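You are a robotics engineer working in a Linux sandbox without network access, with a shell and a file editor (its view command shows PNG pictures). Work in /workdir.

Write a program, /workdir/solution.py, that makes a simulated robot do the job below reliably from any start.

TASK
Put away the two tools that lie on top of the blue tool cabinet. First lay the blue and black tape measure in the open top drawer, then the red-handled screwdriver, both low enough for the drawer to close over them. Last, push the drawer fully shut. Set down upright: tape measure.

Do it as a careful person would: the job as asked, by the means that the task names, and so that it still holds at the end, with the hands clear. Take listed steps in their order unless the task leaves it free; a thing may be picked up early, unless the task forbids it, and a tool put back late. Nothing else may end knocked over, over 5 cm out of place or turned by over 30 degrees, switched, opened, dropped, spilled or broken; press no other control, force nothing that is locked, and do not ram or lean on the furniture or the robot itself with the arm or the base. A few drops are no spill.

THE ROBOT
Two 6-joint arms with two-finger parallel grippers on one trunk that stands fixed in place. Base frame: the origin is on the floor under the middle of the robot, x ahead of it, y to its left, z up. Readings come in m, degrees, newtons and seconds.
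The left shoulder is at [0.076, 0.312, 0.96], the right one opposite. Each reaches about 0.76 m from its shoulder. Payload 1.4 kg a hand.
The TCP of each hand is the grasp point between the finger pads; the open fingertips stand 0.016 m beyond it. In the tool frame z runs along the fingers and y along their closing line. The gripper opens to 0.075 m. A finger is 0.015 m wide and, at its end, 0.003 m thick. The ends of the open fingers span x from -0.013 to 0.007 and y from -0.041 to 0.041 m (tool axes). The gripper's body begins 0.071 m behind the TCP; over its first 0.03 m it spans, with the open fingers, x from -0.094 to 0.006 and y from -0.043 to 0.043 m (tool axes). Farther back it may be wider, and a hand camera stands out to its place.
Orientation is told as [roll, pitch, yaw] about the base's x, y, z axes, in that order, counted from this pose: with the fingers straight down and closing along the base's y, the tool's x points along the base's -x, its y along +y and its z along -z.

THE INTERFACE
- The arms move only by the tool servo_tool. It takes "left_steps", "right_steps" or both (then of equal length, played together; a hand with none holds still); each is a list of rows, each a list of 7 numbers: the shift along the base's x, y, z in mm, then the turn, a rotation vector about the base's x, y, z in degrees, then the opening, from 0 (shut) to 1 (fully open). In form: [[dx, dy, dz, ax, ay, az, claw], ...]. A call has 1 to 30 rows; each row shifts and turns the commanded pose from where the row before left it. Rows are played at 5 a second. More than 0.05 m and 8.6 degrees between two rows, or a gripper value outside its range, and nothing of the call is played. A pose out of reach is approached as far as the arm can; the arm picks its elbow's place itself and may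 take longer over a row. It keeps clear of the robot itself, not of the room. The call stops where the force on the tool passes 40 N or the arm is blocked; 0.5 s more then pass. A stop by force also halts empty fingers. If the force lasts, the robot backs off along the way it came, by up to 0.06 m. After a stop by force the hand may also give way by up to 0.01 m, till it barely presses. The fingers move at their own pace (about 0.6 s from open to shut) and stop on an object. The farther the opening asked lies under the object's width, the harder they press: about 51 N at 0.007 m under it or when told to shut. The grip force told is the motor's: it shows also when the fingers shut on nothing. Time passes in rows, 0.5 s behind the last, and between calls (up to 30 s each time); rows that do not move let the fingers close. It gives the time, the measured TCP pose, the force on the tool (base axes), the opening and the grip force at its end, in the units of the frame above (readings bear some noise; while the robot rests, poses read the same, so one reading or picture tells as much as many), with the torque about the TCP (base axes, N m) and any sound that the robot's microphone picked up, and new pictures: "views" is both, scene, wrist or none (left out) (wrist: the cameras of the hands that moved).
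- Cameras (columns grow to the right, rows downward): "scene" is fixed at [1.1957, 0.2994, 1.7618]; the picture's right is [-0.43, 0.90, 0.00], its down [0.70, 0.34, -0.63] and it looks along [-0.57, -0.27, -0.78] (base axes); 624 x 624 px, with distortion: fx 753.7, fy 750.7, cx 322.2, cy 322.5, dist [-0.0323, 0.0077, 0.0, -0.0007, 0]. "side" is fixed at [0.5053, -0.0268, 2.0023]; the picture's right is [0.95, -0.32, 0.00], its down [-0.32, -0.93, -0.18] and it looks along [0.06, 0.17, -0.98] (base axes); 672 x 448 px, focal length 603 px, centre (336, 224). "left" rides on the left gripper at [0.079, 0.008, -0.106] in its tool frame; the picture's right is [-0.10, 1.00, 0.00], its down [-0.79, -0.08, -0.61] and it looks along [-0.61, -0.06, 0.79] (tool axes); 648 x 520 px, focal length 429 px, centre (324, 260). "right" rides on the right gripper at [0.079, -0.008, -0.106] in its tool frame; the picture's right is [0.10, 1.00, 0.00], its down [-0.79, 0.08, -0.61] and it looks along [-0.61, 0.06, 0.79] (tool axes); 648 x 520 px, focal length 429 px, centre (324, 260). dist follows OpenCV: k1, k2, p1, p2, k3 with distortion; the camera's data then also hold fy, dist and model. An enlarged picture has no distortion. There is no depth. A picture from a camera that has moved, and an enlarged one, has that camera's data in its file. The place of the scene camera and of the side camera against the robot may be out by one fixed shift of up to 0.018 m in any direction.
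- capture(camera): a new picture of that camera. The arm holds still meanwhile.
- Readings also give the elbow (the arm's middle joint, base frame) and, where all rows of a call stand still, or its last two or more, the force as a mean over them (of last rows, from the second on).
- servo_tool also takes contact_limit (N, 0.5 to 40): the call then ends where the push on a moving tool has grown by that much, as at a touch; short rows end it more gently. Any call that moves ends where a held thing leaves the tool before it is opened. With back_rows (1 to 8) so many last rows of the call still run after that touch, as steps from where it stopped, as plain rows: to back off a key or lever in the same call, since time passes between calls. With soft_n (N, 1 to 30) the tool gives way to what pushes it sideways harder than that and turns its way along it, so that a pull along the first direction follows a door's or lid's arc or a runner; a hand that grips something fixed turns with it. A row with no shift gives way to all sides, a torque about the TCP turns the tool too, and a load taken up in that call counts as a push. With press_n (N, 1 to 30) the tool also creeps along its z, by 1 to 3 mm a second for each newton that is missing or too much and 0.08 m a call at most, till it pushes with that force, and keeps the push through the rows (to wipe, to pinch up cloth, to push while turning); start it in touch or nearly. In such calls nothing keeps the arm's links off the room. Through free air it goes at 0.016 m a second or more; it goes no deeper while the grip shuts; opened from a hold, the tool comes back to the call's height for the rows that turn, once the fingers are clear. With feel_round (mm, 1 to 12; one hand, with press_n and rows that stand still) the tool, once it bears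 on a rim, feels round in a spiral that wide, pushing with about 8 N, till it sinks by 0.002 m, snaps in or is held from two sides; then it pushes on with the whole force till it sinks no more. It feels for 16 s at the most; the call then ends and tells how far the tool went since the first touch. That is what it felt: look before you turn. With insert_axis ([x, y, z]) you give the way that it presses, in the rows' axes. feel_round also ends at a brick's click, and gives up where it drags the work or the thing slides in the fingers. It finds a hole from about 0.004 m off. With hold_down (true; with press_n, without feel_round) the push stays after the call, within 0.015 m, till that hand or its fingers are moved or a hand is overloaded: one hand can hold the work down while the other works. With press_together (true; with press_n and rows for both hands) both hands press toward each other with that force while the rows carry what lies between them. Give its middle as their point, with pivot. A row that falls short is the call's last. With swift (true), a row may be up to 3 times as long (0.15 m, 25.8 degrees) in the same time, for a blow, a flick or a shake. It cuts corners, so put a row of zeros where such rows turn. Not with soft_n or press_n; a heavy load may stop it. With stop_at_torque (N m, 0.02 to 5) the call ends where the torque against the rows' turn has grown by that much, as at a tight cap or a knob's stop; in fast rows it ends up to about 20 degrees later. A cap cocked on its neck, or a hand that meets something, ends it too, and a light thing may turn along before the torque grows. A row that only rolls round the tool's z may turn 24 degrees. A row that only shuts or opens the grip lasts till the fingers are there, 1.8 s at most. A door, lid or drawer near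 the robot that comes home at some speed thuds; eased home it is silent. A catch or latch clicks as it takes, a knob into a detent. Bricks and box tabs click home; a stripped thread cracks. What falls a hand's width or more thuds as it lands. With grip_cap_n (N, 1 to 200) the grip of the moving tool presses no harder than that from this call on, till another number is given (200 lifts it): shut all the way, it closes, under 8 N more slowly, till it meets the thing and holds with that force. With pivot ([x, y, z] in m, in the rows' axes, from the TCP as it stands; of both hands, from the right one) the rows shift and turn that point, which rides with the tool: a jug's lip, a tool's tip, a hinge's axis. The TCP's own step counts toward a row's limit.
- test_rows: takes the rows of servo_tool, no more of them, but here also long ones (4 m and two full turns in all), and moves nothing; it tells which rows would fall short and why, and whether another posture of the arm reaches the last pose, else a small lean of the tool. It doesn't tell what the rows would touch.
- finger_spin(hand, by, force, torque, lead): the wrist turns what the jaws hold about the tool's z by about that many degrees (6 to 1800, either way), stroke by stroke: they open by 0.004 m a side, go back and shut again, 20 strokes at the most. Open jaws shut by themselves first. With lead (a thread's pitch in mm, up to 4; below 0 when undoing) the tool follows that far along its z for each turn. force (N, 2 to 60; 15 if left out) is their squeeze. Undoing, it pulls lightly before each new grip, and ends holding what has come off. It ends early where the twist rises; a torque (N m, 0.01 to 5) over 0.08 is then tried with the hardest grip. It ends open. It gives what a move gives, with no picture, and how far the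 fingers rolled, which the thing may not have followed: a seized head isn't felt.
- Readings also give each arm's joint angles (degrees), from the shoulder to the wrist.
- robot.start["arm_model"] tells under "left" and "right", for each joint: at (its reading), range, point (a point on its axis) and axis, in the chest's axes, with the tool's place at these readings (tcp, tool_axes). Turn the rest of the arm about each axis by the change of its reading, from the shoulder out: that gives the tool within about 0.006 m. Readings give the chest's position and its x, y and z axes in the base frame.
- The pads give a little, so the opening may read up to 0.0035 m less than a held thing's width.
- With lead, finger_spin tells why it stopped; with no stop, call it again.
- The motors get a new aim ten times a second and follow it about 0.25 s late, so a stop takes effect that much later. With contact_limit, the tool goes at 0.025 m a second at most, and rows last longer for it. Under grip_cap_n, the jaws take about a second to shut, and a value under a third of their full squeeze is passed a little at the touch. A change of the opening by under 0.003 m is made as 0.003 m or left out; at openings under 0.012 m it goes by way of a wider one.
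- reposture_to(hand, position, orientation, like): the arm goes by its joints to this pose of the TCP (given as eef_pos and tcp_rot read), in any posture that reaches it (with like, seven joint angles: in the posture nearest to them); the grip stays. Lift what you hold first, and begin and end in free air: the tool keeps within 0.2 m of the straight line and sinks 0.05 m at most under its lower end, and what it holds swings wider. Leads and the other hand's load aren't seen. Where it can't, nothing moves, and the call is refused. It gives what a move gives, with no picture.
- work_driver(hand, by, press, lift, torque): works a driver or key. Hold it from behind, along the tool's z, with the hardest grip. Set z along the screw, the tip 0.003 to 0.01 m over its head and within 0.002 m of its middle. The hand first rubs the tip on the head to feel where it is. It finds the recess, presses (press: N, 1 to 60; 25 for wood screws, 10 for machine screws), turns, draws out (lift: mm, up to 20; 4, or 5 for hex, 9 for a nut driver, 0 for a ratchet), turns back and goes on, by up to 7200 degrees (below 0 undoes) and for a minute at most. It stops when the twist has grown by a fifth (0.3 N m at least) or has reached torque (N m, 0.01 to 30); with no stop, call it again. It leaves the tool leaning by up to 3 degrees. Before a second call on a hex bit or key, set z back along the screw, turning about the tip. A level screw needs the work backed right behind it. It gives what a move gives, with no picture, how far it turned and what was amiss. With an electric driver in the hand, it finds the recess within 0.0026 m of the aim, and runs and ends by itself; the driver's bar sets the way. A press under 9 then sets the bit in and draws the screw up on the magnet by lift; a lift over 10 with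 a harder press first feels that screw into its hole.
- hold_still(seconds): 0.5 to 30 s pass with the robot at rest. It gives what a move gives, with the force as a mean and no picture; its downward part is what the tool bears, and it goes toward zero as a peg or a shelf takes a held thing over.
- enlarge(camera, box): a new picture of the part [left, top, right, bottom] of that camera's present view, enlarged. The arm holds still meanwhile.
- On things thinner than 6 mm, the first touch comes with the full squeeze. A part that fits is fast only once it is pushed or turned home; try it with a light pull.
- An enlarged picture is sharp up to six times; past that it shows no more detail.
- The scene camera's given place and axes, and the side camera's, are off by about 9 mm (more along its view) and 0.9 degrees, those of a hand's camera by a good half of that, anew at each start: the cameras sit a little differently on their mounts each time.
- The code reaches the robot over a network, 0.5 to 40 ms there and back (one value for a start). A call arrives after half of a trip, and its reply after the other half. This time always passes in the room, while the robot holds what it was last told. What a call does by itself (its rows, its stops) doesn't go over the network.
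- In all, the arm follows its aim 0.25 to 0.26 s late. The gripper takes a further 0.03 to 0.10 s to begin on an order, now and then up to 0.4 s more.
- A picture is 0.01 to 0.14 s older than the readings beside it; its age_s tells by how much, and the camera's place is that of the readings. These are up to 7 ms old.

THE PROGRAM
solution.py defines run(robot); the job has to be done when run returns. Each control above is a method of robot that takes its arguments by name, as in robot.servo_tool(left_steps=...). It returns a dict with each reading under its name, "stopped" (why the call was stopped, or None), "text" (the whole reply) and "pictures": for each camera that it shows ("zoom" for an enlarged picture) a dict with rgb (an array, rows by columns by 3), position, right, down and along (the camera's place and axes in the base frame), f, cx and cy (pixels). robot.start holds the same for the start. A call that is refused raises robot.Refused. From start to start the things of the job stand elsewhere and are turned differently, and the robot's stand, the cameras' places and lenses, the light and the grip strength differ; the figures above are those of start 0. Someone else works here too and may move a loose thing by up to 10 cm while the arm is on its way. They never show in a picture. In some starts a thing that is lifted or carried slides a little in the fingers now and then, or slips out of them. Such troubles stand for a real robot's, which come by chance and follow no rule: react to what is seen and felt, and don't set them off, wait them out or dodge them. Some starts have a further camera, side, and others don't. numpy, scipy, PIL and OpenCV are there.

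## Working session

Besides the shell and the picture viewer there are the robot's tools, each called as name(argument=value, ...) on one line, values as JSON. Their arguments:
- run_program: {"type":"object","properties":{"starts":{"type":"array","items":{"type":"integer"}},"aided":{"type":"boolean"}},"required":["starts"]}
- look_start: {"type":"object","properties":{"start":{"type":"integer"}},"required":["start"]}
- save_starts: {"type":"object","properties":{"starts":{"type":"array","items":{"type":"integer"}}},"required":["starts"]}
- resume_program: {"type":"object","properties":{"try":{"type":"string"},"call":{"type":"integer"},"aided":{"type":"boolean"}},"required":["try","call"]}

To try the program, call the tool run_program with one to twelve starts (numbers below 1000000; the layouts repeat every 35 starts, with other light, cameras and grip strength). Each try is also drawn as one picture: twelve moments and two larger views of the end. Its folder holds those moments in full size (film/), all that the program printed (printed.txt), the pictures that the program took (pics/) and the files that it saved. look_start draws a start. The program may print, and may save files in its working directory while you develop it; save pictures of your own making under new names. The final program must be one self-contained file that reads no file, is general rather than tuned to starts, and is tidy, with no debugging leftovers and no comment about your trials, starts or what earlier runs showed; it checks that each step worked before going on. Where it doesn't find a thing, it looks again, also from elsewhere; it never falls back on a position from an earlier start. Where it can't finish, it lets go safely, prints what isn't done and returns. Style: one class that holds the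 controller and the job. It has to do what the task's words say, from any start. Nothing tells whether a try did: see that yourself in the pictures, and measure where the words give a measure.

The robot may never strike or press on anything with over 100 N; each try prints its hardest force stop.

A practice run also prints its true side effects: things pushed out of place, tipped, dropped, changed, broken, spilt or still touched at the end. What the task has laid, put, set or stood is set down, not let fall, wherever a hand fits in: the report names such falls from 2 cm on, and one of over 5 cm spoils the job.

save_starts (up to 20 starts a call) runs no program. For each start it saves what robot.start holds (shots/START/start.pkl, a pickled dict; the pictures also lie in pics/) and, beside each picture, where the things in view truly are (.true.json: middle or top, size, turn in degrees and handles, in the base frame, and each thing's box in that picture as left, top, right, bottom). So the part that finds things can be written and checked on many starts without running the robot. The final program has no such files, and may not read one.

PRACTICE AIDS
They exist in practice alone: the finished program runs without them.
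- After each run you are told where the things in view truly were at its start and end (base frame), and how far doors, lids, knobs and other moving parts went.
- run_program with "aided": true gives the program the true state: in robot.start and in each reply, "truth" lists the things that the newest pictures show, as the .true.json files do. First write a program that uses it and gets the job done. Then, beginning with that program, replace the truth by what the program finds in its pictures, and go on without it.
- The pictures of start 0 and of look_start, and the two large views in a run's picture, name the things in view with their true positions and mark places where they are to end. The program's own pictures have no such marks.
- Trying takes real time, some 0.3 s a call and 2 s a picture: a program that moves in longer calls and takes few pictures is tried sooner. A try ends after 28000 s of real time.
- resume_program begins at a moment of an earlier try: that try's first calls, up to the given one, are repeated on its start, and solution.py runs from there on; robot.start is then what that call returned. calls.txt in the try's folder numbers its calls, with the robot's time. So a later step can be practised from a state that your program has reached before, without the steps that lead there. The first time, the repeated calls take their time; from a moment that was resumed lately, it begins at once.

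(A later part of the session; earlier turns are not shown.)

```bash
cd /workdir && cat parts/p2_vision.py; cp -r parts /tmp/parts_ctx5
```

```text
# ---------------------------------------------------------------- pictures

def view_of(picture):
    """A picture with its lens, its given pose in the base frame and maps of how blue and red it is."""
    pose = shift(*picture['position'])
    axes = np.array([picture['right'], picture['down'], picture['along']], float).T
    pose[:3, :3] = Rotation.from_matrix(axes).as_matrix()
    rgb = cv2.GaussianBlur(picture['rgb'].astype(np.float32), (0, 0), 0.6)
    some = rgb[::4, ::4].reshape(-1, 3) + 1
    greys = some[(np.ptp(some, axis=1) < 0.25 * some.max(1)) & (some.max(1) < 245)]
    if len(greys):
        rgb /= np.median(greys / greys.mean(1, keepdims=True), axis=0)
    red, green, blue = np.moveaxis(rgb, -1, 0)
    return {'given': pose, 'pose': pose, 'rgb': rgb,
            'focal': np.array([picture['f'], picture.get('fy', picture['f'])], float),
            'centre': np.array([picture['cx'], picture['cy']], float),
            'lens': np.array(picture.get('dist', np.zeros(5)), float),
            'blue': (blue - red) / (blue + red + 20),
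            'red': (red - np.maximum(green, blue)) / (red + green + 20),
            'hidden': np.zeros(red.shape, np.uint8)}


def project(view, points, pose=None):
    """The pixels and depths of the points, seen from the view's pose or from other poses."""
    local = carry(inverse(view['pose'] if pose is None else pose), points)
    depth = local[..., 2]
    x, y = np.clip(np.moveaxis(local[..., :2], -1, 0) / np.maximum(depth, 0.01), -3, 3)
    k1, k2, p1, p2, k3 = view['lens']
    r2 = x * x + y * y
    gain = 1 + r2 * (k1 + r2 * (k2 + r2 * k3))
    bent = np.stack([x * gain + 2 * p1 * x * y + p2 * (r2 + 2 * x * x),
                     y * gain + 2 * p2 * x * y + p1 * (r2 + 2 * y * y)], -1)
    return bent * view['focal'] + view['centre'], depth


def rays(view, pixels):
    """The directions of the pixels (n, 2), each one unit deep."""
    plain = (np.asarray(pixels, float) - view['centre']) / view['focal']
    if view['lens'].any() and len(plain):
        plain = cv2.undistortPoints(plain[:, None], np.eye(3), view['lens'])[:, 0]
    return np.c_[plain, np.ones(len(plain))] @ view['pose'][:3, :3].T


def on_plane(view, pixels, height):
    """Where the pixels' rays meet a level plane; far away for those that do not."""
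    origin, direction = view['pose'][:3, 3], rays(view, pixels)
    depth = (height - origin[2]) / np.where(np.abs(direction[:, 2]) < 1e-6, 1e-6, direction[:, 2])
    return origin + direction * np.where(depth > 0, depth, 99)[:, None]


def sample(image, pixels, outside=0.0):
    """The image's values at the pixels (..., 2)."""
    listed = np.asarray(pixels, np.float32).reshape(-1, 2)
    padded = np.pad(listed, ((0, 1000 - len(listed) % 1000), (0, 0))).reshape(-1, 1000, 2)
    values = cv2.remap(image, padded, None, cv2.INTER_LINEAR, borderValue=(outside,) * 4)
    return values.reshape((-1,) + image.shape[2:])[:len(listed)].reshape(np.shape(pixels)[:-1] + image.shape[2:])


def first_hits(origin, directions, boxes):
    """For each ray, the first box that it meets and the depth there (infinite for none)."""
    scale = 1 / np.where(np.abs(directions) < 1e-9, 1e-9, directions)[:, None]
    one, other = (boxes[:, 0] - origin) * scale, (boxes[:, 1] - origin) * scale
    enter, leave = np.minimum(one, other).max(2), np.maximum(one, other).min(2)
    enter = np.where((enter < leave) & (enter > 0), enter, np.inf)
    return enter.argmin(1), enter.min(1)


def cover(view, parts, slack=0.0):
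    """Marks what the parts, each a group of spheres, hide in the view."""
    ring = np.stack([np.cos(np.arange(8) * np.pi / 4), np.sin(np.arange(8) * np.pi / 4)], 1)
    for spheres in parts:
        pixels, depth = project(view, spheres[:, :3])
        ahead = depth > spheres[:, 3] + 0.012
        if ahead.any():
            radius = (spheres[ahead, 3] + slack) * view['focal'][0] / depth[ahead]
            outline = (pixels[ahead, None] + radius[:, None, None] * ring).reshape(-1, 2)
            cv2.fillConvexPoly(view['hidden'], cv2.convexHull(outline.round().astype(np.int32)), 1)


def in_picture(view, points, pose=None):
    """Which of the points the view has in its picture, clear of the robot."""
    pixels, depth = project(view, points, pose)
    return (depth > 0.03) & (sample(view['hidden'], pixels, 1) == 0)


def climb(rate, starts, spread, random):
    """Random search for the numbers that rate best: from several unlike starts, in ever smaller steps."""
    ranked, best = starts[np.argsort(-rate(starts))], []
    while len(ranked) and len(best) < 24:
        best.append(ranked[0])
        ranked = ranked[np.abs((ranked - ranked[0]) / spread).max(1) > 2]
    best = np.array(best)
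    for shrink in np.geomspace(1, 0.05, 10):
        steps = random.normal(size=(len(best), 300 // len(best), len(spread))) * spread * shrink
        steps[:, 0] = 0
        trials = best[:, None] + steps
        ratings = rate(trials.reshape(-1, len(spread))).reshape(len(best), -1)
        order = np.argsort(-ratings.max(1))[:max(1, int(24 * shrink))]
        best = trials[order, ratings.argmax(1)[order]]
    return best[0]


# ---------------------------------------------------------------- outlines

def across(view, points, directions):
    """The points' pixels and depths, and the picture's unit normals to the directions there."""
    pixels, depth = project(view, points)
    along = project(view, points + 1e-3 * directions)[0] - pixels
    return pixels, depth, along[:, ::-1] * [1, -1] / (np.linalg.norm(along, axis=1)[:, None] + 1e-12)


def cabinet_outline(view, opening):
    """Points on the cabinet's edges where the view has blue on one side only, and normals leaving the blue."""
    boxes, looks = cabinet_boxes(opening)
    points, directions = [], []
    for low, high in boxes[[0, 1, 2, 3, 4, 5, 11, 12, 15, 16]]:
        for axis, first, second in zip(*grid(range(3), (0, 1), (0, 1))):
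            count = int((high - low)[axis] / (0.004 if axis == Y and high[Y] < 0 else 0.012))
            share = np.zeros((count, 3))
            share[:, axis] = (np.arange(count) + 0.5) / max(count, 1)
            share[:, (axis + 1) % 3], share[:, (axis + 2) % 3] = first, second
            points.append(low + share * (high - low))
            directions.append(np.tile(np.eye(3)[axis], (count, 1)))
    points, directions = np.vstack(points), np.vstack(directions)
    _, single = np.unique(points.round(4), axis=0, return_index=True)
    points, directions = points[single], directions[single]
    origin, (pixels, depth) = view['pose'][:3, 3], project(view, points)
    seen = ((points[:, 2] > FLOOR) & (depth > 0.04) & (np.abs(pixels / view['centre'] - 1).max(1) < 1.3)
            & ((1 - first_hits(origin, points - origin, boxes)[1]) * depth < 0.005))
    points = points[seen]
    pixels, depth, normals = across(view, points, directions[seen])
    sides, misses = [], []
    for side in (-0.3, 0.3):
        box, hit = first_hits(origin, rays(view, pixels + side * normals), boxes)
        sides.append(np.where(np.isfinite(hit), looks[box], OTHER))
        misses.append(np.abs(hit - depth))
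    edge = (sides[0] + sides[1] == BLUE) & (np.minimum(*misses) < 0.01)
    return points[edge], (normals * np.where(sides[0] == BLUE, 1, -1)[:, None])[edge]


def find_edges(view, points, normals, reach):
    """Looks up to reach pixels along the normals for where the blue ends: the pixels, and which were found."""
    pixels, _ = project(view, points)
    steps = np.arange(-reach - 1.5, reach + 1.6, 0.5)
    beside = np.array([-2, 0, 2])[:, None] * (normals[:, ::-1] * [1, -1])[:, None, None]
    profile = sample(view['blue'], pixels[:, None, None] + steps[:, None, None] * normals[:, None, None] + beside,
                     np.nan).mean(2)
    fall = np.nan_to_num(profile[:, :-4] - profile[:, 4:])
    before, here, after, steps = fall[:, :-2], fall[:, 1:-1], fall[:, 2:], steps[3:-3]
    peaks = np.where((here >= before) & (here > after), here, 0)
    best = np.arange(len(points)), (np.minimum(peaks, 0.2) * np.exp(-0.5 * (steps / reach) ** 2)).argmax(1)
    fraction = (before - after)[best] / ((before - 2 * here + after)[best] - 1e-9)
    offsets = steps[best[1]] + 0.25 * np.clip(fraction, -1, 1)
    return pixels + offsets[:, None] * normals, peaks[best] > 0.06


def edge_errors(view, edges, pose):
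    """How far, in pixels, the model's points lie from the edges found for them, seen from that pose."""
    points, pixels, normals = edges
    return ((project(view, points, pose)[0] - pixels) * normals).sum(-1)


def softened(errors, scale):
    """Errors whose squares grow ever more slowly beyond the scale, so that outliers count for little."""
    return np.sign(errors) * np.sqrt(np.log1p((errors / scale) ** 2))


def edge_strength(view, outline, poses, blur):
    """For each pose of the view, about how many of the outline's points lie on an edge of the blue."""
    if blur not in view:
        view[blur] = np.where(view['hidden'], np.nan, cv2.GaussianBlur(view['blue'], (0, 0), blur))
    points, normals = outline
    pixels, _ = project(view, points, poses)
    inner, outer = (sample(view[blur], pixels + side * (blur + 1) * normals, np.nan) for side in (-1, 1))
    return np.clip(np.nan_to_num(inner - outer) / (0.25 / np.sqrt(blur + 1)), -0.5, 1).sum(-1)


def align(view, outline, expected, pivot, spread, random):
    """Searches for the view's pose that puts the outline on the picture's edges.

    Spread is how far it may well be from the expected pose: three angles about the pivot, three lengths."""
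    scale = np.r_[np.radians(spread[:3]), spread[3:]]

    def posed(steps):
        return shift(*pivot) @ nudge(steps * scale) @ shift(*-pivot) @ expected

    best, view['pose'] = np.zeros(6), expected
    for blur, width in ((5, 1.3), (2.5, 0.4), (1, 0.15)):
        lines = [values[::2] for values in outline(view)]
        best = climb(lambda steps: edge_strength(view, lines, posed(steps), blur) - 0.7 * (steps ** 2).sum(1),
                     best + width * random.normal(size=(int(1500 * width), 6)), np.full(6, 0.4 * width), random)
        view['pose'] = posed(best)


def match_edges(view, outline, reach):
    """Notes in the view the picture's edges near the outline, and how much of the outline lies on one."""
    points, normals = outline(view)
    seen = in_picture(view, points)
    pixels, found = find_edges(view, points, normals, reach)
    view['edges'] = tuple(values[found & seen] for values in (points, pixels, normals))
    view['count'] = int((np.abs(edge_errors(view, view['edges'], view['pose'])) < 2).sum())
    view['share'] = view['count'] / (seen.sum() + 3)


def register(view, outline, reaches, expected, spread):
    """Refines the view's pose on the outline; spread is as for align, with the angles about the camera."""
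    scale = np.r_[np.radians(spread[:3]), spread[3:], 0.4]
    step = np.r_[difference(view['pose'], expected), 0]

    def errors(trial, reach):
        misses = edge_errors(view, view['edges'], advance(expected, trial[:6])) + trial[6]
        return np.r_[0.4 * softened(misses, max(0.8, reach / 3)), trial / scale]

    for reach in reaches:
        match_edges(view, outline, reach)
        step = least_squares(errors, step, x_scale=scale, max_nfev=25, args=(reach,)).x
        view['pose'] = advance(expected, step[:6])
    match_edges(view, outline, 2)


def cabinet_guesses(view, count):
    """Likely poses of the robot in the cabinet's frame, from the blue rim and drawer front seen from above."""
    cell, half, shape = 0.01, 64, (360, 320)
    plan = np.array([-1.2, -1.8]) + cell * np.indices(shape)[::-1].reshape(2, -1).T

    def from_above(height):
        pixels, depth = project(view, np.c_[plan, np.full(len(plan), height)], view['given'])
        seen = (depth > 0.1) & (np.abs((pixels - view['centre']) / view['focal']).max(1) < 1)
        blue = np.clip((sample(cv2.dilate(view['blue'], np.ones((5, 5))), pixels) - 0.08) / 0.12, 0, 1) * seen
        return cv2.dilate(blue.reshape(shape), np.ones((2, 2)))

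    def drawn(heading, lines, size):
        pattern = np.zeros((2 * size + 1, 2 * size + 1), np.float32)
        for corners, weight in lines:
            points = carry(turn(Z, heading), [(x, y, 0) for x, y in corners])[:, :2] / cell + size
            cv2.polylines(pattern, [points.round().astype(np.int32)], False, weight)
        return pattern

    def frame(inset):
        a, front, back = HALF_WIDTH - inset, inset, DEPTH - inset
        return [(-a, front), (a, front), (a, back), (-a, back), (-a, front)]

    rim_map, front_map, found = from_above(RIM), from_above(0.925), []
    for heading in np.arange(0, 360, 2.5):
        rim = drawn(heading, [(frame(0.005), 1), (frame(0.045), -1)], half)
        front = drawn(heading, [([(-0.3, -0.26), (0.3, -0.26)], 1), ([(-0.3, -0.2), (0.3, -0.2)], -1)], half)
        slide = drawn(heading, [([(0, -0.11), (0, 0.11)], 1)], 12).astype(np.uint8)
        score = cv2.filter2D(rim_map, -1, rim) + cv2.dilate(cv2.filter2D(front_map, -1, front), slide)
        before = (plan @ turn(Z, heading)[:2, 1] > -DEPTH / 2).reshape(shape)
        found.append(((score * before).max(), *plan[(score * before).argmax()], heading))
    guesses = []
    for _, *place in sorted(found, reverse=True):
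        if all(abs(wrap(place[2] - other[2])) > 10 for other in guesses):
            guesses.append(place)
    return inverse(flat(guesses[:count]))


def drawer_opening(views):
    """How far the open drawer stands out, from the outline of its blue front."""
    openings, votes = np.arange(0.08, DRAWER_TRAVEL + 0.01, 0.001), 0
    for view in views:
        points, normals = cabinet_outline(view, 0.25)
        front = points[:, 1] < -0.1
        votes += edge_strength(view, (points[front], normals[front]), shift(0, openings - 0.25, 0) @ view['pose'], 1)
    return openings[votes.argmax()]


def fit_cabinet(views, base, random):
    """Fits the fixed views to the cabinet, from a guess at the robot's pose; gives their agreement and the opening."""
    def rim(view):
        points, normals = cabinet_outline(view, 0.25)
        return points[points[:, 1] > -0.1], normals[points[:, 1] > -0.1]

    def whole(view):
        return cabinet_outline(view, opening)

    middle = np.array([0, 0.1, TOP])
    for view in views:
        align(view, rim, base @ view['given'], middle, (0.5, 0.5, 1.5, 0.05, 0.03, 0.012), random)
    opening = drawer_opening(views)
    for view in views:
        align(view, whole, view['pose'], middle, (0.4, 0.4, 0.4, 0.008, 0.005, 0.012), random)
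        register(view, whole, (5, 3, 2), base @ view['given'], (0.5, 0.5, 3, 0.08, 0.08, 0.008))
    return sum(view['count'] * (1 - 0.4 / (view['share'] + 0.01)) for view in views), drawer_opening(views)
```

run_program(starts=[3,4,5,6,7,18,19], aided=true)

```text
start 3: the program ran to its end; ended at 310 s after 281 calls; force stops 1, the hardest at 40 N; side effects: none; picture: runs/021_start3/film.png
truly, at the start (base frame, m): tape measure middle [0.37, 0.512, 0.993], turned 151.0 degrees; top tool cabinet drawer inside top [0.6, 0.351, 0.852], turned 0.0 degrees; cross screwdriver middle [0.584, 0.567, 0.975], turned -153.0 degrees; top tool cabinet drawer middle [0.6, 0.261, 0.872], slid to 0.3 (shut 0.0, open 0.375); hex key middle [0.426, 0.455, 0.855], turned 5.0 degrees
truly, at the end (base frame, m): tape measure middle [0.611, 0.213, 0.886], turned 178.0 degrees; top tool cabinet drawer inside top [0.6, 0.351, 0.852], turned 0.0 degrees; cross screwdriver middle [0.482, 0.329, 0.86], turned -162.0 degrees; top tool cabinet drawer middle [0.6, 0.261, 0.872], slid to 0.2999 (shut 0.0, open 0.375); ruler middle [0.538, 0.292, 0.854], turned 16.0 degrees; pencil middle [0.448, 0.193, 0.856], turned 0.0 degrees
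truly, parts that move: top tool cabinet drawer slides from 0 (shut) to 375 (open) mm: 300 at the start, 299.5 to 300 on the way, 299.9 at the end; second tool cabinet drawer slides from 0 (shut) to 375 (open) mm: 0 at the start, 0 to 0 on the way, 0 at the end; third tool cabinet drawer slides from 0 (shut) to 375 (open) mm: 0 at the start, 0 to 0 on the way, 0 at the end
Trying again, as the arm has not got through: stopped in row 1 (left hand): the force on the tool passed its limit at 40 N (the readings are from after the stop); the commanded pose is now the measured one.
Trying again, as there is no room for the screwdriver in the drawer.
Trying again, as there is no room for the screwdriver in the drawer.
Trying again, as there is no room for the screwdriver in the drawer.
Trying again, as there is no room for the screwdriver in the drawer.
Trying again, as there is no room for the screwdriver in the drawer.
Trying again, as there is no room for the screwdriver in the drawer.
Stopped, as there is no room for the screwdriver in the drawer. Not done: put the screwdriver away, shut the drawer.

start 4: the program ran to its end; ended at 421 s after 287 calls; force stops 0; side effects: none; picture: runs/021_start4/film.png
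truly, at the start (base frame, m): tape measure middle [0.496, 0.275, 0.993], turned -176.0 degrees; top tool cabinet drawer inside top [0.65, 0.101, 0.852], turned 0.0 degrees; cross screwdriver middle [0.65, 0.445, 0.975], turned -103.0 degrees; top tool cabinet drawer middle [0.65, 0.011, 0.872], slid to 0.3 (shut 0.0, open 0.375); pencil middle [0.498, -0.057, 0.856], turned 0.0 degrees; hex key middle [0.476, 0.205, 0.855], turned 5.0 degrees; ruler middle [0.576, 0.058, 0.854], turned 16.0 degrees
truly, at the end (base frame, m): tape measure middle [0.456, 0.369, 0.886], turned -179.0 degrees; cross screwdriver middle [0.477, 0.268, 0.871], turned 163.0 degrees; top tool cabinet drawer middle [0.65, 0.272, 0.872], slid to 0.0391 (shut 0.0, open 0.375); pencil middle [0.498, 0.204, 0.856], turned 0.0 degrees; ruler middle [0.578, 0.311, 0.854], turned 17.0 degrees; second tool cabinet drawer middle [0.65, 0.311, 0.779], slid to 0.0 (shut 0.0, open 0.375); third tool cabinet drawer middle [0.65, 0.311, 0.685], slid to 0.0 (shut 0.0, open 0.375)
truly, parts that move: top tool cabinet drawer slides from 0 (shut) to 375 (open) mm: 300 at the start, 39.1 to 300.1 on the way, 39.1 at the end; second tool cabinet drawer slides from 0 (shut) to 375 (open) mm: 0 at the start, 0 to 0 on the way, 0 at the end; third tool cabinet drawer slides from 0 (shut) to 375 (open) mm: 0 at the start, 0 to 0 on the way, 0 at the end; fourth tool cabinet drawer slides from 0 (shut) to 375 (open) mm: 0 at the start, 0 to 0 on the way, 0 at the end
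Trying again, as the tape measure has slipped out of the fingers.
Trying again, as a pose is out of reach.
Trying again, as a pose is out of reach.
Trying again, as a pose is out of reach.
Trying again, as a pose is out of reach.
Trying again, as a pose is out of reach.
Trying again, as a pose is out of reach.
Trying again, as a pose is out of reach.
Stopped, as a pose is out of reach. Not done: shut the drawer.

start 5: the program ran to its end; ended at 260 s after 216 calls; force stops 0; side effects: none; picture: runs/021_start5/film.png
truly, at the start (base frame, m): tape measure middle [0.54, 0.226, 0.993], turned -118.0 degrees; top tool cabinet drawer inside top [0.602, -0.105, 0.852], turned -45.0 degrees; cross screwdriver middle [0.735, 0.127, 0.975], turned -4.0 degrees; top tool cabinet drawer middle [0.538, -0.169, 0.872], slid to 0.3 (shut 0.0, open 0.375); pencil middle [0.383, -0.11, 0.856], turned -45.0 degrees; hex key middle [0.552, 0.091, 0.855], turned -40.0 degrees; ruler middle [0.519, -0.083, 0.854], turned -29.0 degrees
truly, at the end (base frame, m): tape measure middle [0.678, 0.264, 0.886], turned 135.0 degrees; cross screwdriver middle [0.729, 0.079, 0.867], turned -35.0 degrees; top tool cabinet drawer middle [0.75, 0.043, 0.872], slid to -0.0 (shut 0.0, open 0.375); pencil middle [0.597, 0.104, 0.856], turned -45.0 degrees; ruler middle [0.742, 0.136, 0.854], turned -29.0 degrees; second tool cabinet drawer middle [0.75, 0.043, 0.779], slid to 0.0 (shut 0.0, open 0.375)
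truly, parts that move: top tool cabinet drawer slides from 0 (shut) to 375 (open) mm: 300 at the start, -0 to 300 on the way, -0 at the end; fourth tool cabinet drawer slides from 0 (shut) to 375 (open) mm: 0 at the start, 0 to 0 on the way, 0 at the end; second tool cabinet drawer slides from 0 (shut) to 375 (open) mm: 0 at the start, 0 to 0 on the way, 0 at the end
Both tools are in the drawer, and it is shut.

start 6: the program ran to its end; ended at 172 s after 126 calls; force stops 0; side effects: none; picture: runs/021_start6/film.png
truly, at the start (base frame, m): tape measure middle [0.354, 0.578, 0.993], turned 95.0 degrees; top tool cabinet drawer inside top [0.6, 0.351, 0.852], turned 0.0 degrees; cross screwdriver middle [0.46, 0.604, 0.975], turned -59.0 degrees; top tool cabinet drawer middle [0.6, 0.261, 0.872], slid to 0.3 (shut 0.0, open 0.375); hex key middle [0.426, 0.455, 0.855], turned 5.0 degrees; ruler middle [0.526, 0.308, 0.854], turned 16.0 degrees
truly, at the end (base frame, m): tape measure middle [0.572, 0.538, 0.886], turned -11.0 degrees; cross screwdriver middle [0.452, 0.627, 0.867], turned -159.0 degrees; top tool cabinet drawer middle [0.6, 0.561, 0.872], slid to -0.0 (shut 0.0, open 0.375); pencil middle [0.448, 0.496, 0.856], turned 0.0 degrees; ruler middle [0.526, 0.61, 0.854], turned 16.0 degrees; second tool cabinet drawer middle [0.6, 0.561, 0.779], slid to 0.0 (shut 0.0, open 0.375); third tool cabinet drawer middle [0.6, 0.561, 0.685], slid to 0.0 (shut 0.0, open 0.375)
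truly, parts that move: top tool cabinet drawer slides from 0 (shut) to 375 (open) mm: 300 at the start, -0 to 300 on the way, -0 at the end; second tool cabinet drawer slides from 0 (shut) to 375 (open) mm: 0 at the start, 0 to 0 on the way, 0 at the end; third tool cabinet drawer slides from 0 (shut) to 375 (open) mm: 0 at the start, 0 to 0 on the way, 0 at the end; fourth tool cabinet drawer slides from 0 (shut) to 375 (open) mm: 0 at the start, 0 to 0 on the way, 0 at the end
Trying again, as the screwdriver has slipped out of the fingers.
Both tools are in the drawer, and it is shut.

start 7: the program ran to its end; ended at 296 s after 159 calls; force stops 0; side effects: none; picture: runs/021_start7/film.png
truly, at the start (base frame, m): tape measure middle [0.502, 0.372, 0.993], turned -67.0 degrees; top tool cabinet drawer inside top [0.65, 0.101, 0.852], turned 0.0 degrees; cross screwdriver middle [0.708, 0.37, 0.975], turned 4.0 degrees; top tool cabinet drawer middle [0.65, 0.011, 0.872], slid to 0.3 (shut 0.0, open 0.375); pencil middle [0.498, -0.057, 0.856], turned 0.0 degrees; ruler middle [0.576, 0.058, 0.854], turned 16.0 degrees; hex key middle [0.476, 0.205, 0.855], turned 5.0 degrees
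truly, at the end (base frame, m): tape measure middle [0.392, 0.222, 0.886], turned -111.0 degrees; cross screwdriver middle [0.511, 0.332, 0.868], turned 2.0 degrees; top tool cabinet drawer middle [0.65, 0.267, 0.872], slid to 0.0439 (shut 0.0, open 0.375); pencil middle [0.498, 0.199, 0.856], turned 0.0 degrees; ruler middle [0.576, 0.314, 0.854], turned 16.0 degrees; second tool cabinet drawer middle [0.65, 0.311, 0.779], slid to 0.0 (shut 0.0, open 0.375); third tool cabinet drawer middle [0.65, 0.311, 0.685], slid to 0.0 (shut 0.0, open 0.375)
truly, parts that move: top tool cabinet drawer slides from 0 (shut) to 375 (open) mm: 300 at the start, 43.9 to 300 on the way, 43.9 at the end; second tool cabinet drawer slides from 0 (shut) to 375 (open) mm: 0 at the start, 0 to 0 on the way, 0 at the end; third tool cabinet drawer slides from 0 (shut) to 375 (open) mm: 0 at the start, 0 to 0 on the way, 0 at the end; fourth tool cabinet drawer slides from 0 (shut) to 375 (open) mm: 0 at the start, 0 to 0 on the way, 0 at the end
Trying again, as a pose is out of reach.
Trying again, as a pose is out of reach.
Trying again, as a pose is out of reach.
Trying again, as a pose is out of reach.
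Trying again, as a pose is out of reach.
Trying again, as a pose is out of reach.
Trying again, as a pose is out of reach.
Stopped, as a pose is out of reach. Not done: shut the drawer.

start 18: the program ran to its end; ended at 179 s after 150 calls; force stops 0; side effects: none; picture: runs/021_start18/film.png
truly, at the start (base frame, m): tape measure middle [0.55, 0.257, 0.993], turned -52.0 degrees; top tool cabinet drawer inside top [0.602, -0.105, 0.852], turned -45.0 degrees; cross screwdriver middle [0.693, 0.02, 0.975], turned -35.0 degrees; top tool cabinet drawer middle [0.538, -0.169, 0.872], slid to 0.3 (shut 0.0, open 0.375); pencil middle [0.383, -0.11, 0.856], turned -45.0 degrees; hex key middle [0.552, 0.091, 0.855], turned -40.0 degrees; ruler middle [0.519, -0.083, 0.854], turned -29.0 degrees
truly, at the end (base frame, m): tape measure middle [0.675, 0.256, 0.886], turned -45.0 degrees; cross screwdriver middle [0.618, 0.147, 0.86], turned -46.0 degrees; top tool cabinet drawer middle [0.75, 0.043, 0.872], slid to -0.0 (shut 0.0, open 0.375); pencil middle [0.597, 0.104, 0.856], turned -45.0 degrees; ruler middle [0.744, 0.128, 0.854], turned -31.0 degrees; second tool cabinet drawer middle [0.75, 0.043, 0.779], slid to 0.0 (shut 0.0, open 0.375)
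truly, parts that move: top tool cabinet drawer slides from 0 (shut) to 375 (open) mm: 300 at the start, -0 to 300 on the way, -0 at the end; second tool cabinet drawer slides from 0 (shut) to 375 (open) mm: 0 at the start, 0 to 0 on the way, 0 at the end; fourth tool cabinet drawer slides from 0 (shut) to 375 (open) mm: 0 at the start, 0 to 0 on the way, 0 at the end
Trying again, as the screwdriver has slipped out of the fingers.
Trying again, as the screwdriver has slipped out of the fingers.
Both tools are in the drawer, and it is shut.

start 19: the program ran to its end; ended at 270 s after 226 calls; force stops 0; side effects: none; picture: runs/021_start19/film.png
truly, at the start (base frame, m): tape measure middle [0.657, 0.226, 0.993], turned -20.0 degrees; top tool cabinet drawer inside top [0.602, -0.105, 0.852], turned -45.0 degrees; cross screwdriver middle [0.77, 0.139, 0.975], turned -109.0 degrees; top tool cabinet drawer middle [0.538, -0.169, 0.872], slid to 0.3 (shut 0.0, open 0.375); pencil middle [0.383, -0.11, 0.856], turned -45.0 degrees; hex key middle [0.552, 0.091, 0.855], turned -40.0 degrees; ruler middle [0.519, -0.083, 0.854], turned -29.0 degrees
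truly, at the end (base frame, m): tape measure middle [0.667, 0.26, 0.886], turned -44.0 degrees; cross screwdriver middle [0.716, 0.08, 0.864], turned -29.0 degrees; top tool cabinet drawer middle [0.75, 0.043, 0.872], slid to -0.0 (shut 0.0, open 0.375); ruler middle [0.735, 0.127, 0.854], turned -29.0 degrees; second tool cabinet drawer middle [0.75, 0.043, 0.779], slid to 0.0 (shut 0.0, open 0.375); third tool cabinet drawer middle [0.75, 0.043, 0.685], slid to 0.0 (shut 0.0, open 0.375); hex key middle [0.765, 0.304, 0.855], turned -40.0 degrees
truly, parts that move: top tool cabinet drawer slides from 0 (shut) to 375 (open) mm: 300 at the start, -0 to 300.2 on the way, -0 at the end; second tool cabinet drawer slides from 0 (shut) to 375 (open) mm: 0 at the start, 0 to 0 on the way, 0 at the end; third tool cabinet drawer slides from 0 (shut) to 375 (open) mm: 0 at the start, 0 to 0 on the way, 0 at the end; fourth tool cabinet drawer slides from 0 (shut) to 375 (open) mm: 0 at the start, 0 to 0 on the way, 0 at the end
Both tools are in the drawer, and it is shut.
```

```bash
cd /workdir && python3 dev/show.py 021_start3 | tail -42; echo; python3 dev/show.py 021_start7 1 | tail -22
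```

```text
 play 1 tcp [-0.2112 -0.1551 0.8663] err [0.8 0.6 3.5] F [0.3, -1.0, 0.9] gap 0.0559 98s stopped in row 1 (left hand): the force on the tool passed its limit at 40 N (the
98 SETBACK the arm has not got through: stopped in row 1 (left hand): the force on the tool passed its limit at 40 N (the readings are from after the stop)
98 spot tape True 576 0.74 [0.012 -0.214 -178.232 0.852 0 -0]  e [1 5 -1] yaw 4
98 spot sd True 1390 0.95 [-0.016 0.137 -152.946 0.96 0 -0]  e [0 2 1] yaw 0
98 stow sd False -inf
104 spot tape True 684 0.69 [0.01 -0.215 177.128 0.852 0 -0]  e [-1 4 -1] yaw -1
104 spot sd False 1107 0.47 [-0.017 0.139 -152.697 0.96 0 -0]  e [-1 4 1] yaw 0
112 touch 0.0019 lag 0.0098 [4.6 -0.7]
113 picked ruler TRUE [-0.071 -0.124 0.855] yaw 16 tilt 1 f0.8520 | e [5 6 5] yaw -1
117 spot tape True 1078 0.76 [0.012 -0.215 -177.658 0.852 0 0]  e [1 4 -0] yaw 4
117 spot sd True 1735 0.73 [-0.016 0.136 -152.314 0.96 0 0]  e [0 1 1] yaw 1
117 stow sd False -inf
134 touch -0.0032 lag 0.0118 [7.9 4]
138 spot ruler True 7280 0.69 [-0.251 0.148 10.897 0.96 1.6 -0]  e [1 3 -2] yaw -0
148 picked ruler TRUE [-0.251 0.144 0.968] yaw 12 tilt 2 f0.9600 | e [-1 3 -1] yaw -1
151 stow sd False -inf
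151 stroke [30.944 0.063 17.519 0.15 -7.182 8.026 28.249] [-0.009] predict (-0.084 0.179 -119) (-0.098 0.167 -123)
162 spot tape True 462 0.78 [0.011 -0.215 179.377 0.852 0 0]  e [0 4 -1] yaw 1
162 stroke [32.44 0.058 15.694 0.15 -7.928 8.29 27.645] [0.001] predict (-0.085 0.178 -118) (-0.098 0.167 -125)
178 inspect 4491 [0.32 0.6] [-0.9 0.9 0.5 2.5 1.3 7.6] TRUE [-0.118 0.066 1.036] yaw 50 tilt 64 f0.9970 | e [1 2 1] yaw 1
178 spot tape True 565 0.73 [0.012 -0.214 -178.032 0.852 0 0]  e [1 5 -1] yaw 4
178 spot sd True 1380 0.98 [-0.08 0.162 -132.077 0.96 0 -0]  e [1 2 1] yaw 1
178 stow sd False 0.95
178 stroke [16.262 0.054 19.831 0.15 6.318 9.133 30] [0.025] predict (-0.173 0.229 -114) (-0.188 0.212 -118)
182 stroke [16.512 0.041 12.019 0.15 6.27 10 28.719] [0.024] predict (-0.176 0.237 -119) (-0.188 0.221 -119)
198 spot sd True 981 0.95 [-0.134 0.192 -110.832 0.96 0 0]  e [-1 2 7] yaw -1
198 stow sd False 1.48
216 touch 0.0013 lag 0.0116 [6.9 -0.6]
222 spot ruler True 7433 0.66 [-0.065 -0.121 15.3 0.852 0 -0]  e [1 3 -1] yaw 0
222 stow sd False 1.48
230 spot sd False 853 0.45 [-0.131 0.192 -109.659 0.96 0 -0]  e [2 2 7] yaw 0
236 spot sd True 1943 0.63 [-0.134 0.193 -110.097 0.96 0 -0]  e [-1 3 7] yaw -0
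244 spot sd False 901 0.49 [-0.134 0.191 -109.494 0.96 0 -0]  e [-1 1 7] yaw 1
249 spot sd True 2526 0.91 [-0.135 0.194 -109.979 0.96 0 -0] TRUE [-0.133 0.19 0.968] yaw -110 tilt 157 f0.9360 | e [-2 4 8] yaw 0
255 spot sd False 908 0.49 [-0.135 0.191 -109.941 0.96 0 -0]  e [-2 1 8] yaw 0
260 spot sd True 2362 0.96 [-0.134 0.193 -111.268 0.96 0 -0]  e [-1 3 7] yaw -1
266 spot sd True 932 0.5 [-0.134 0.192 -109.51 0.96 0 -0] TRUE [-0.133 0.19 0.968] yaw -110 tilt 157 f0.9360 | e [-1 2 8] yaw 0
274 picked sd TRUE [-0.134 0.191 0.968] yaw -109 tilt 158 f0.9350 | e [-6 5 10] yaw -8
282 inspect 1244 [-0.13 0.2] [1 9.6 0.1 5.3 -1.4 5.4] TRUE [-0.118 -0.102 0.995] yaw -162 tilt 159 f0.9620 | e [-3 12 7] yaw -9
282 spot tape True 164 0.75 [0.01 -0.217 176.7 0.852 0 0]  e [-1 1 -1] yaw -1
282 SETBACK there is no room for the sd in the drawer
306 touch -0.1348 lag 0.0112 [1.5 0.9]

runs/021_start7
0 cabinet 390 0.2990000000000002 [(0.97), (0.98)]
36 adjust [0.87 0.93 0.83 0.89 0.87 0.93 0.98] [0.1 -0.5 0.2 -12.2 6.8 6.9 0 0.8 -0.1 -2.2 -0.6 2.6 -0.3 0.4 0.3 1.2 -4.1 -3 2.5]
36 spot ruler True 5842 0.67 [-0.071 -0.12 -164.658 0.852 0 -0] TRUE [-0.074 -0.124 0.854] yaw 16 tilt 0 f0.8520 | e [3 4 -1] yaw -1
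36 spot tape True 578 0.68 [-0.147 0.193 -71.141 0.96 0 0] TRUE [-0.148 0.19 0.993] yaw -67 tilt 1 f0.9600 | e [1 3 0] yaw -4
36 spot sd True 1915 0.87 [0.055 0.188 3.036 0.96 0 0] TRUE [0.058 0.188 0.975] yaw 4 tilt 0 f0.9600 | e [-3 0 1] yaw -1
36 stow tape False 0.38
44 spot ruler True 4911 0.68 [-0.073 -0.121 15.289 0.852 0 0] TRUE [-0.074 -0.124 0.854] yaw 16 tilt 0 f0.8520 | e [1 3 -0] yaw -1
50 picked tape TRUE [-0.146 0.184 0.993] yaw -52 tilt 1 f0.9600 | e [1 6 1] yaw 0
75 touch 0.0031 lag 0.0111 [0.3 -1.4]
81 spot tape True 988 0.75 [-0.256 -0.215 -110.89 0.852 0 -0] TRUE [-0.258 -0.216 0.886] yaw -111 tilt 1 f0.8520 | e [2 1 -1] yaw 0
81 stow tape True 0.48
81 stow sd False 1.6
98 picked sd TRUE [0.058 0.188 0.975] yaw 6 tilt 0 f0.9600 | e [-2 0 -0] yaw -1
106 inspect 1919 [0.12 0.49] [-0.6 2.9 0.4 1.8 -0.7 0.3] TRUE [-0.15 -0.106 1.002] yaw 1 tilt 1 f0.9860 | e [-2 2 -4] yaw -1
117 touch -0.0009 lag 0.0107 [5.1 -2.9]
122 spot sd True 868 0.69 [-0.138 -0.103 0.747 0.852 0 -0] TRUE [-0.139 -0.106 0.868] yaw 2 tilt 0 f0.8520 | e [1 3 -1] yaw -1
122 stow sd True 1.13
158 adjust [0.99 0.98 0.99 0.98 0.92 0.98 0.94] [0.2 -1 0.1 -12.5 7.6 2.4 0.1 1.1 -0.6 -1.9 0.8 -1 -0.8 0 -0.1 1.4 6.3 -9 -1.4]
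174 SETBACK a pose is out of reach
```

```bash
cd /workdir && cat dev/show.py; tail -25 runs/021_start7/log.txt | cut -c1-220
```

```text
import sys,glob,re
import numpy as np
# show.py run [level] [from] [to]: compact log
d=sorted(glob.glob('runs/*'))[-1] if sys.argv[1]=='-' else sorted(glob.glob(f'runs/*{sys.argv[1]}'))[-1]
lv=int(sys.argv[2]) if len(sys.argv)>2 else 0; last={}
t0,t1=(float(sys.argv[3]),float(sys.argv[4])) if len(sys.argv)>4 else (0,1e9); now=0
print(d); prev=''
for l in open(d+'/log.txt'):
    l=re.sub(r'stops so far: \d+, the hardest at \d+ N ?','',l); l=re.sub(r'\s+',' ',l.rstrip()).replace('[ ','[').replace(' ]',']').replace('np.float64','').replace('tape measure','tape').replace('screwdriver','sd')
    l=l.replace('; the commanded pose is now the measured one','').replace('-0. ','0 ').replace('. ',' ').replace('.]',']').replace(' foot ',' f').replace('err mm','e')
    m=re.search(r' (\d+)s\b',l)
    if m and l.startswith((' play',' fingers')): now=int(m.group(1))
    if l.startswith(' play'):
        if lv<2 and not re.search(r'\d+s \S',l): continue
        if lv<2 and 'changed by as much' in l: continue
    if lv<2 and l.startswith((' fingers','calib','look',' sink',' looknr')) and not re.search(r'\d+s \S',l): continue
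    if l.startswith('spot'):
        m=re.match(r'spot (\D+) (True|False) \S+ \S+ (\[.*?\]|False)',l); key=m.group(1); ok=m.group(2)
        v=np.array([float(x) for x in m.group(3)[1:-1].split()]) if m.group(3)!='False' else np.zeros(6)
        e=re.search(r'e \[(.*?)\] yaw (\S+)',l); bad=bool(e and ok=='True' and (max(abs(float(x)) for x in e.group(1).split())>7 or abs(float(e.group(2)))>12))
        same=key in last and last[key][0]==ok and (ok=='False' or (np.abs(last[key][1]-v)*(100,100,.07,200,.3,.1)).max()<1) and last[key][2]==bad
        if lv<2 and (same or key=='pencil'): continue
        last[key]=ok,v,bad
        if lv<1 and not bad: l=re.sub(r' TRUE.*\|',' ',l)
    if lv<1 and l.startswith(('in stroke','at stroke','adjust')): continue
    if lv<1 and l.startswith('inspect'):
        v=np.array([float(x) for x in re.findall(r'\[(.*?)\]',l)[1].split()])
        if np.abs(v).max()<7: continue
    if l==prev: continue
    prev=l
    if t0<=now<=t1: print(('' if l.startswith(' ') else '%d '%now)+l[:260 if lv else 170])
  play 19  tcp [-0.1399 -0.3779  0.9029] err [ 0.1  6.2 -2.7] F [4.4, -0.5, 2.3] gap 0.0 234s 
  play 1  tcp [-0.1389 -0.3713  0.9055] err [ 1.1  2.8 -0.1] F [7.3, -1.8, -1.1] gap 0.0 234s 
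  play 36  tcp [-0.1404 -0.132   0.9085] err [ -0.4 -46.8   2.9] F [-10.8, -4.6, -0.9] gap 0.0 241s 
  play 36  tcp [-0.1386 -0.0912  0.909 ] err [ 1.4 -6.1  3.4] F [-9.7, -8.9, 0.3] gap 0.0 243s 
SETBACK a pose is out of reach
  fingers 0 0.0 36.5 245s 
  play 20  tcp [-0.1413 -0.3811  0.9007] err [-1.3  3.  -4.9] F [0.1, 1.0, -0.8] gap 0.0 249s 
  play 1  tcp [-0.1394 -0.374   0.9061] err [0.6 0.1 0.5] F [3.4, -0.3, -3.0] gap 0.0 250s 
  play 37  tcp [-0.1413 -0.1373  0.9101] err [ -1.3 -52.2   4.5] F [-5.8, -1.4, -0.4] gap 0.0 257s 
  play 37  tcp [-0.1398 -0.0905  0.9097] err [ 0.2 -5.3  4.1] F [-8.4, -6.1, -0.1] gap 0.0 259s 
SETBACK a pose is out of reach
  fingers 0 0.0 37.6 261s 
  play 22  tcp [-0.1415 -0.3784  0.9023] err [-1.5  5.7 -3.3] F [7.0, 0.4, -0.2] gap 0.0 266s 
  play 1  tcp [-0.1401 -0.3725  0.9056] err [-0.1  1.6  0. ] F [4.6, -1.9, -1.5] gap 0.0 267s 
  play 36  tcp [-0.1405 -0.1315  0.9102] err [ -0.5 -46.3   4.6] F [-6.6, -3.0, -0.7] gap 0.0 273s 
  play 36  tcp [-0.1403 -0.0896  0.9098] err [-0.3 -4.5  4.2] F [-7.9, -5.9, -0.1] gap 0.0 275s 
SETBACK a pose is out of reach
  fingers 0 0.0 36.6 277s 
  play 25  tcp [-0.1398 -0.38    0.9028] err [ 0.2  4.1 -2.8] F [0.3, -1.1, 2.2] gap 0.0 283s 
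  play 1  tcp [-0.1415 -0.3733  0.9041] err [-1.5  0.8 -1.5] F [7.1, -2.3, -1.4] gap 0.0 284s 
  play 37  tcp [-0.1367 -0.1397  0.9085] err [  3.3 -54.6   2.9] F [-5.3, -2.6, -0.1] gap 0.0 290s 
  play 37  tcp [-0.1371 -0.0893  0.9091] err [ 2.9 -4.1  3.5] F [-9.6, -7.1, 0.1] gap 0.0 292s 
SETBACK a pose is out of reach
  fingers 0.075 0.0748 0.1 294s 
  play 5  tcp [-0.1239 -0.0867  0.9977] err [ 2.6  3.  -4.4] F [8.0, 4.8, 0.8] gap 0.0748 296s 
```

```bash
cd /workdir && python3 dev/show.py 021_start3 2 86 99 | cut -c1-200 | tail -32; python3 dev/show.py 021_start3 2 270 310 | cut -c1-200 | grep -v sink | head -40
```

```text
 fingers 0.056 0.0559 0.1 88s
 play 12 tcp [-0.2147 -0.1608 0.9484] err [0.3 -2.3 3.6] F [4.6, -0.2, 1.2] gap 0.0559 91s
 play 1 tcp [-0.2166 -0.1585 0.9442] err [-1.5 0 -0.5] F [-0.3, -0.7, 3.0] gap 0.0559 91s
 looknr 6
91 look 0.6 50 [-0.1 0.1 0 0 -0.4 -1.3]
91 spot ruler True 7088 0.68 [-0.073 -0.117 15.47 0.852 0 -0] TRUE [-0.074 -0.124 0.854] yaw 16 tilt 0 f0.8520 | e [1 7 -0] yaw -1
91 spot tape True 668 0.71 [0.011 -0.215 179.414 0.852 0 -0] TRUE [0.011 -0.219 0.886] yaw 178 tilt 1 f0.8520 | e [0 4 -1] yaw 1
91 spot sd False 1139 0.49 [-0.017 0.138 -152.145 0.96 0 -0] TRUE [-0.016 0.135 0.975] yaw -153 tilt 0 f0.9600 | e [-1 3 1] yaw 1
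91 spot pencil True 499 0.5 [-0.157 -0.233 0.87 0.852 0 0] TRUE [-0.152 -0.239 0.856] yaw 0 tilt 0 f0.8520 | e [-5 6 -0] yaw 1
 play 1 tcp [-0.2124 -0.1549 0.9437] err [-0.4 0.8 -1.1] F [-2.0, -1.4, 0.2] gap 0.0559 94s
 play 5 tcp [-0.2123 -0.1567 0.8838] err [-0.3 -1 1] F [-0.4, 0.5, 2.6] gap 0.0559 95s
 play 1 tcp [-0.2122 -0.1555 0.8774] err [-0.3 0.2 -0.4] F [0.1, -0.5, 1.9] gap 0.0559 96s
 sink 0.013 -0.0004
 play 1 tcp [-0.2124 -0.1554 0.8729] err [-0.4 0.3 0.2] F [0.3, 0.5, 2.2] gap 0.0559 96s
 sink 0.008 0.0002
 play 1 tcp [-0.212 -0.1548 0.8677] err [-0.1 0.9 -0] F [2.6, -1.2, 3.1] gap 0.0559 97s
 sink 0.003 -0.0
 play 1 tcp [-0.2112 -0.1551 0.8663] err [0.8 0.6 3.5] F [0.3, -1.0, 0.9] gap 0.0559 98s stopped in row 1 (left hand): the force on the tool passed its limit at 40 N (the readings are from after the
98 SETBACK the arm has not got through: stopped in row 1 (left hand): the force on the tool passed its limit at 40 N (the readings are from after the stop)
 looknr 7
98 look 0.0 0 [0 0 0 0 0 0]
98 spot ruler True 3643 0.63 [-0.073 -0.118 15.406 0.852 0 -0] TRUE [-0.074 -0.124 0.854] yaw 16 tilt 0 f0.8520 | e [1 6 -0] yaw -1
98 spot tape True 576 0.74 [0.012 -0.214 -178.232 0.852 0 -0] TRUE [0.011 -0.219 0.886] yaw 178 tilt 1 f0.8520 | e [1 5 -1] yaw 4
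98 spot sd True 1390 0.95 [-0.016 0.137 -152.946 0.96 0 -0] TRUE [-0.016 0.135 0.975] yaw -153 tilt 0 f0.9600 | e [0 2 1] yaw 0
98 spot pencil True 175 0.39 [-0.157 -0.234 -0.912 0.852 0 0] TRUE [-0.152 -0.239 0.856] yaw 0 tilt 0 f0.8520 | e [-5 5 -0] yaw -1
98 stow sd False -inf
 looknr 8
98 look 0.0 0 [0 0 0 0 0 0]
98 spot ruler True 3624 0.63 [-0.073 -0.118 15.311 0.852 0 -0] TRUE [-0.074 -0.124 0.854] yaw 16 tilt 0 f0.8520 | e [1 6 -1] yaw -1
98 spot tape True 578 0.75 [0.011 -0.215 -179.018 0.852 0 -0] TRUE [0.011 -0.219 0.886] yaw 178 tilt 1 f0.8520 | e [0 4 -1] yaw 3
98 spot sd True 1387 0.95 [-0.016 0.137 -153.028 0.96 0 -0] TRUE [-0.016 0.135 0.975] yaw -153 tilt 0 f0.9600 | e [0 2 1] yaw -0
98 spot pencil True 178 0.39 [-0.157 -0.234 -1.172 0.852 0 0] TRUE [-0.152 -0.239 0.856] yaw 0 tilt 0 f0.8520 | e [-5 5 -0] yaw -1
runs/021_start3
 play 8 tcp [-0.1167 0.2348 0.979] err [1.6 -0.9 3.6] F [-9.0, -7.5, -3.2] gap 0.0749 270s
 play 1 tcp [-0.1173 0.2349 0.9773] err [0.9 -0.8 1.8] F [-0.2, -1.2, 1.5] gap 0.0749 270s
 play 1 tcp [-0.1173 0.2348 0.9777] err [0.9 -1 2.2] F [-5.8, -3.9, -0.6] gap 0.0749 271s
 play 1 tcp [-0.1172 0.235 0.9771] err [1 -0.8 1.6] F [-6.7, -5.1, -0.9] gap 0.0749 272s
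 fingers 0 0.0322 51.5 274s
274 picked sd TRUE [-0.134 0.191 0.968] yaw -109 tilt 158 f0.9350 | e [-6 5 10] yaw -8
 play 4 tcp [-0.1205 0.2349 0.9919] err [-2.3 -0.9 -13.6] F [1.1, 0.1, -1.9] gap 0.0322 275s
 play 5 tcp [-0.142 0.1903 1.0248] err [0.2 1.1 -3.1] F [5.5, 2.9, 1.4] gap 0.0322 276s
 play 21 tcp [-0.0786 -0.0812 1.0014] err [-3.9 0.5 -1] F [4.9, 0.1, 0.7] gap 0.0322 281s
 play 1 tcp [-0.0767 -0.0816 1.0019] err [-2 0.2 -0.5] F [-6.6, 0.2, -1.9] gap 0.0322 282s
 looknr 29
282 look 0.75 77 [-0.2 0.3 0.1 -0.4 1.8 -0.4]
282 inspect 1244 [-0.13 0.2] [1 9.6 0.1 5.3 -1.4 5.4] TRUE [-0.118 -0.102 0.995] yaw -162 tilt 159 f0.9620 | e [-3 12 7] yaw -9
282 spot ruler True 3445 0.63 [-0.066 -0.118 15.363 0.852 0 -0] TRUE [-0.066 -0.124 0.854] yaw 15 tilt 0 f0.8520 | e [0 6 -1] yaw 0
282 spot tape True 164 0.75 [0.01 -0.217 176.7 0.852 0 0] TRUE [0.011 -0.218 0.886] yaw 178 tilt 1 f0.8520 | e [-1 1 -1] yaw -1
282 spot pencil True 68 0.27 [-0.158 -0.239 -0.674 0.852 0 0] TRUE [-0.152 -0.239 0.856] yaw 0 tilt 0 f0.8520 | e [-6 0 -0] yaw -1
282 SETBACK there is no room for the sd in the drawer
 play 1 tcp [-0.0752 -0.0814 0.9969] err [1.5 0.2 1] F [0.7, -0.8, -0.8] gap 0.0322 285s
 play 1 tcp [-0.0759 -0.0812 0.9935] err [0.8 0.4 2.6] F [2.7, 2.9, 1.4] gap 0.0322 286s
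 play 1 tcp [-0.0763 -0.0812 0.9883] err [0.4 0.3 2.4] F [2.1, 1.4, 1.0] gap 0.0322 286s
 play 1 tcp [-0.0759 -0.082 0.9835] err [0.8 -0.4 2.6] F [-0.2, 1.3, 0.8] gap 0.0322 287s
 play 1 tcp [-0.0775 -0.0811 0.9785] err [-0.8 0.4 2.6] F [-1.1, -0.7, 1.2] gap 0.0322 288s
 play 1 tcp [-0.0773 -0.0822 0.9733] err [-0.6 -0.6 2.4] F [-3.3, -0.4, 0.3] gap 0.0322 289s
 play 1 tcp [-0.0776 -0.0822 0.9669] err [-0.9 -0.6 1] F [3.7, 1.0, 1.7] gap 0.0322 289s
 play 1 tcp [-0.0771 -0.0799 0.9634] err [-0.4 1.7 2.5] F [3.2, -0.3, 2.1] gap 0.0322 290s
 play 1 tcp [-0.0783 -0.0813 0.9568] err [-1.6 0.3 0.9] F [0.8, -0.2, 1.3] gap 0.0322 291s
 play 1 tcp [-0.0771 -0.0819 0.9526] err [-0.5 -0.3 1.7] F [0.3, 0.0, 1.2] gap 0.0322 292s
 play 1 tcp [-0.0772 -0.0815 0.9469] err [-0.6 0.1 1] F [-0.2, -0.3, 1.6] gap 0.0322 292s
 play 1 tcp [-0.0778 -0.0815 0.9429] err [-1.1 0 2] F [-0.1, 0.2, 1.3] gap 0.0322 293s
 play 1 tcp [-0.0779 -0.0815 0.9374] err [-1.2 0.1 1.5] F [0.7, 0.0, 1.0] gap 0.0322 294s
 play 1 tcp [-0.0776 -0.0815 0.9325] err [-0.9 0.1 1.7] F [2.3, 1.8, 2.1] gap 0.0322 295s
 play 1 tcp [-0.0768 -0.0814 0.929] err [-0.1 0.1 3.1] F [0.4, -0.2, 1.2] gap 0.0322 295s
 play 1 tcp [-0.0772 -0.0814 0.9228] err [-0.5 0.1 1.9] F [0.6, -0.1, 0.5] gap 0.0322 296s
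 play 1 tcp [-0.0778 -0.0815 0.9183] err [-1.1 0.1 2.4] F [-0.8, 0.9, 0.8] gap 0.0322 297s
 play 1 tcp [-0.0777 -0.0823 0.9132] err [-1 -0.7 2.3] F [0.5, 0.3, 0.7] gap 0.0322 298s
 play 1 tcp [-0.0777 -0.0806 0.9097] err [-1 1 3.8] F [0.1, -0.6, 1.9] gap 0.0322 298s
 play 1 tcp [-0.0773 -0.0814 0.9032] err [-0.7 0.2 2.3] F [0.5, 0.0, 1.6] gap 0.0322 299s
 play 1 tcp [-0.0775 -0.0814 0.8989] err [-0.8 0.2 3] F [0.1, -0.3, 2.2] gap 0.0322 300s
 play 1 tcp [-0.0778 -0.082 0.8939] err [-1.1 -0.4 3] F [-0.2, 0.2, 1.5] gap 0.0322 300s
```

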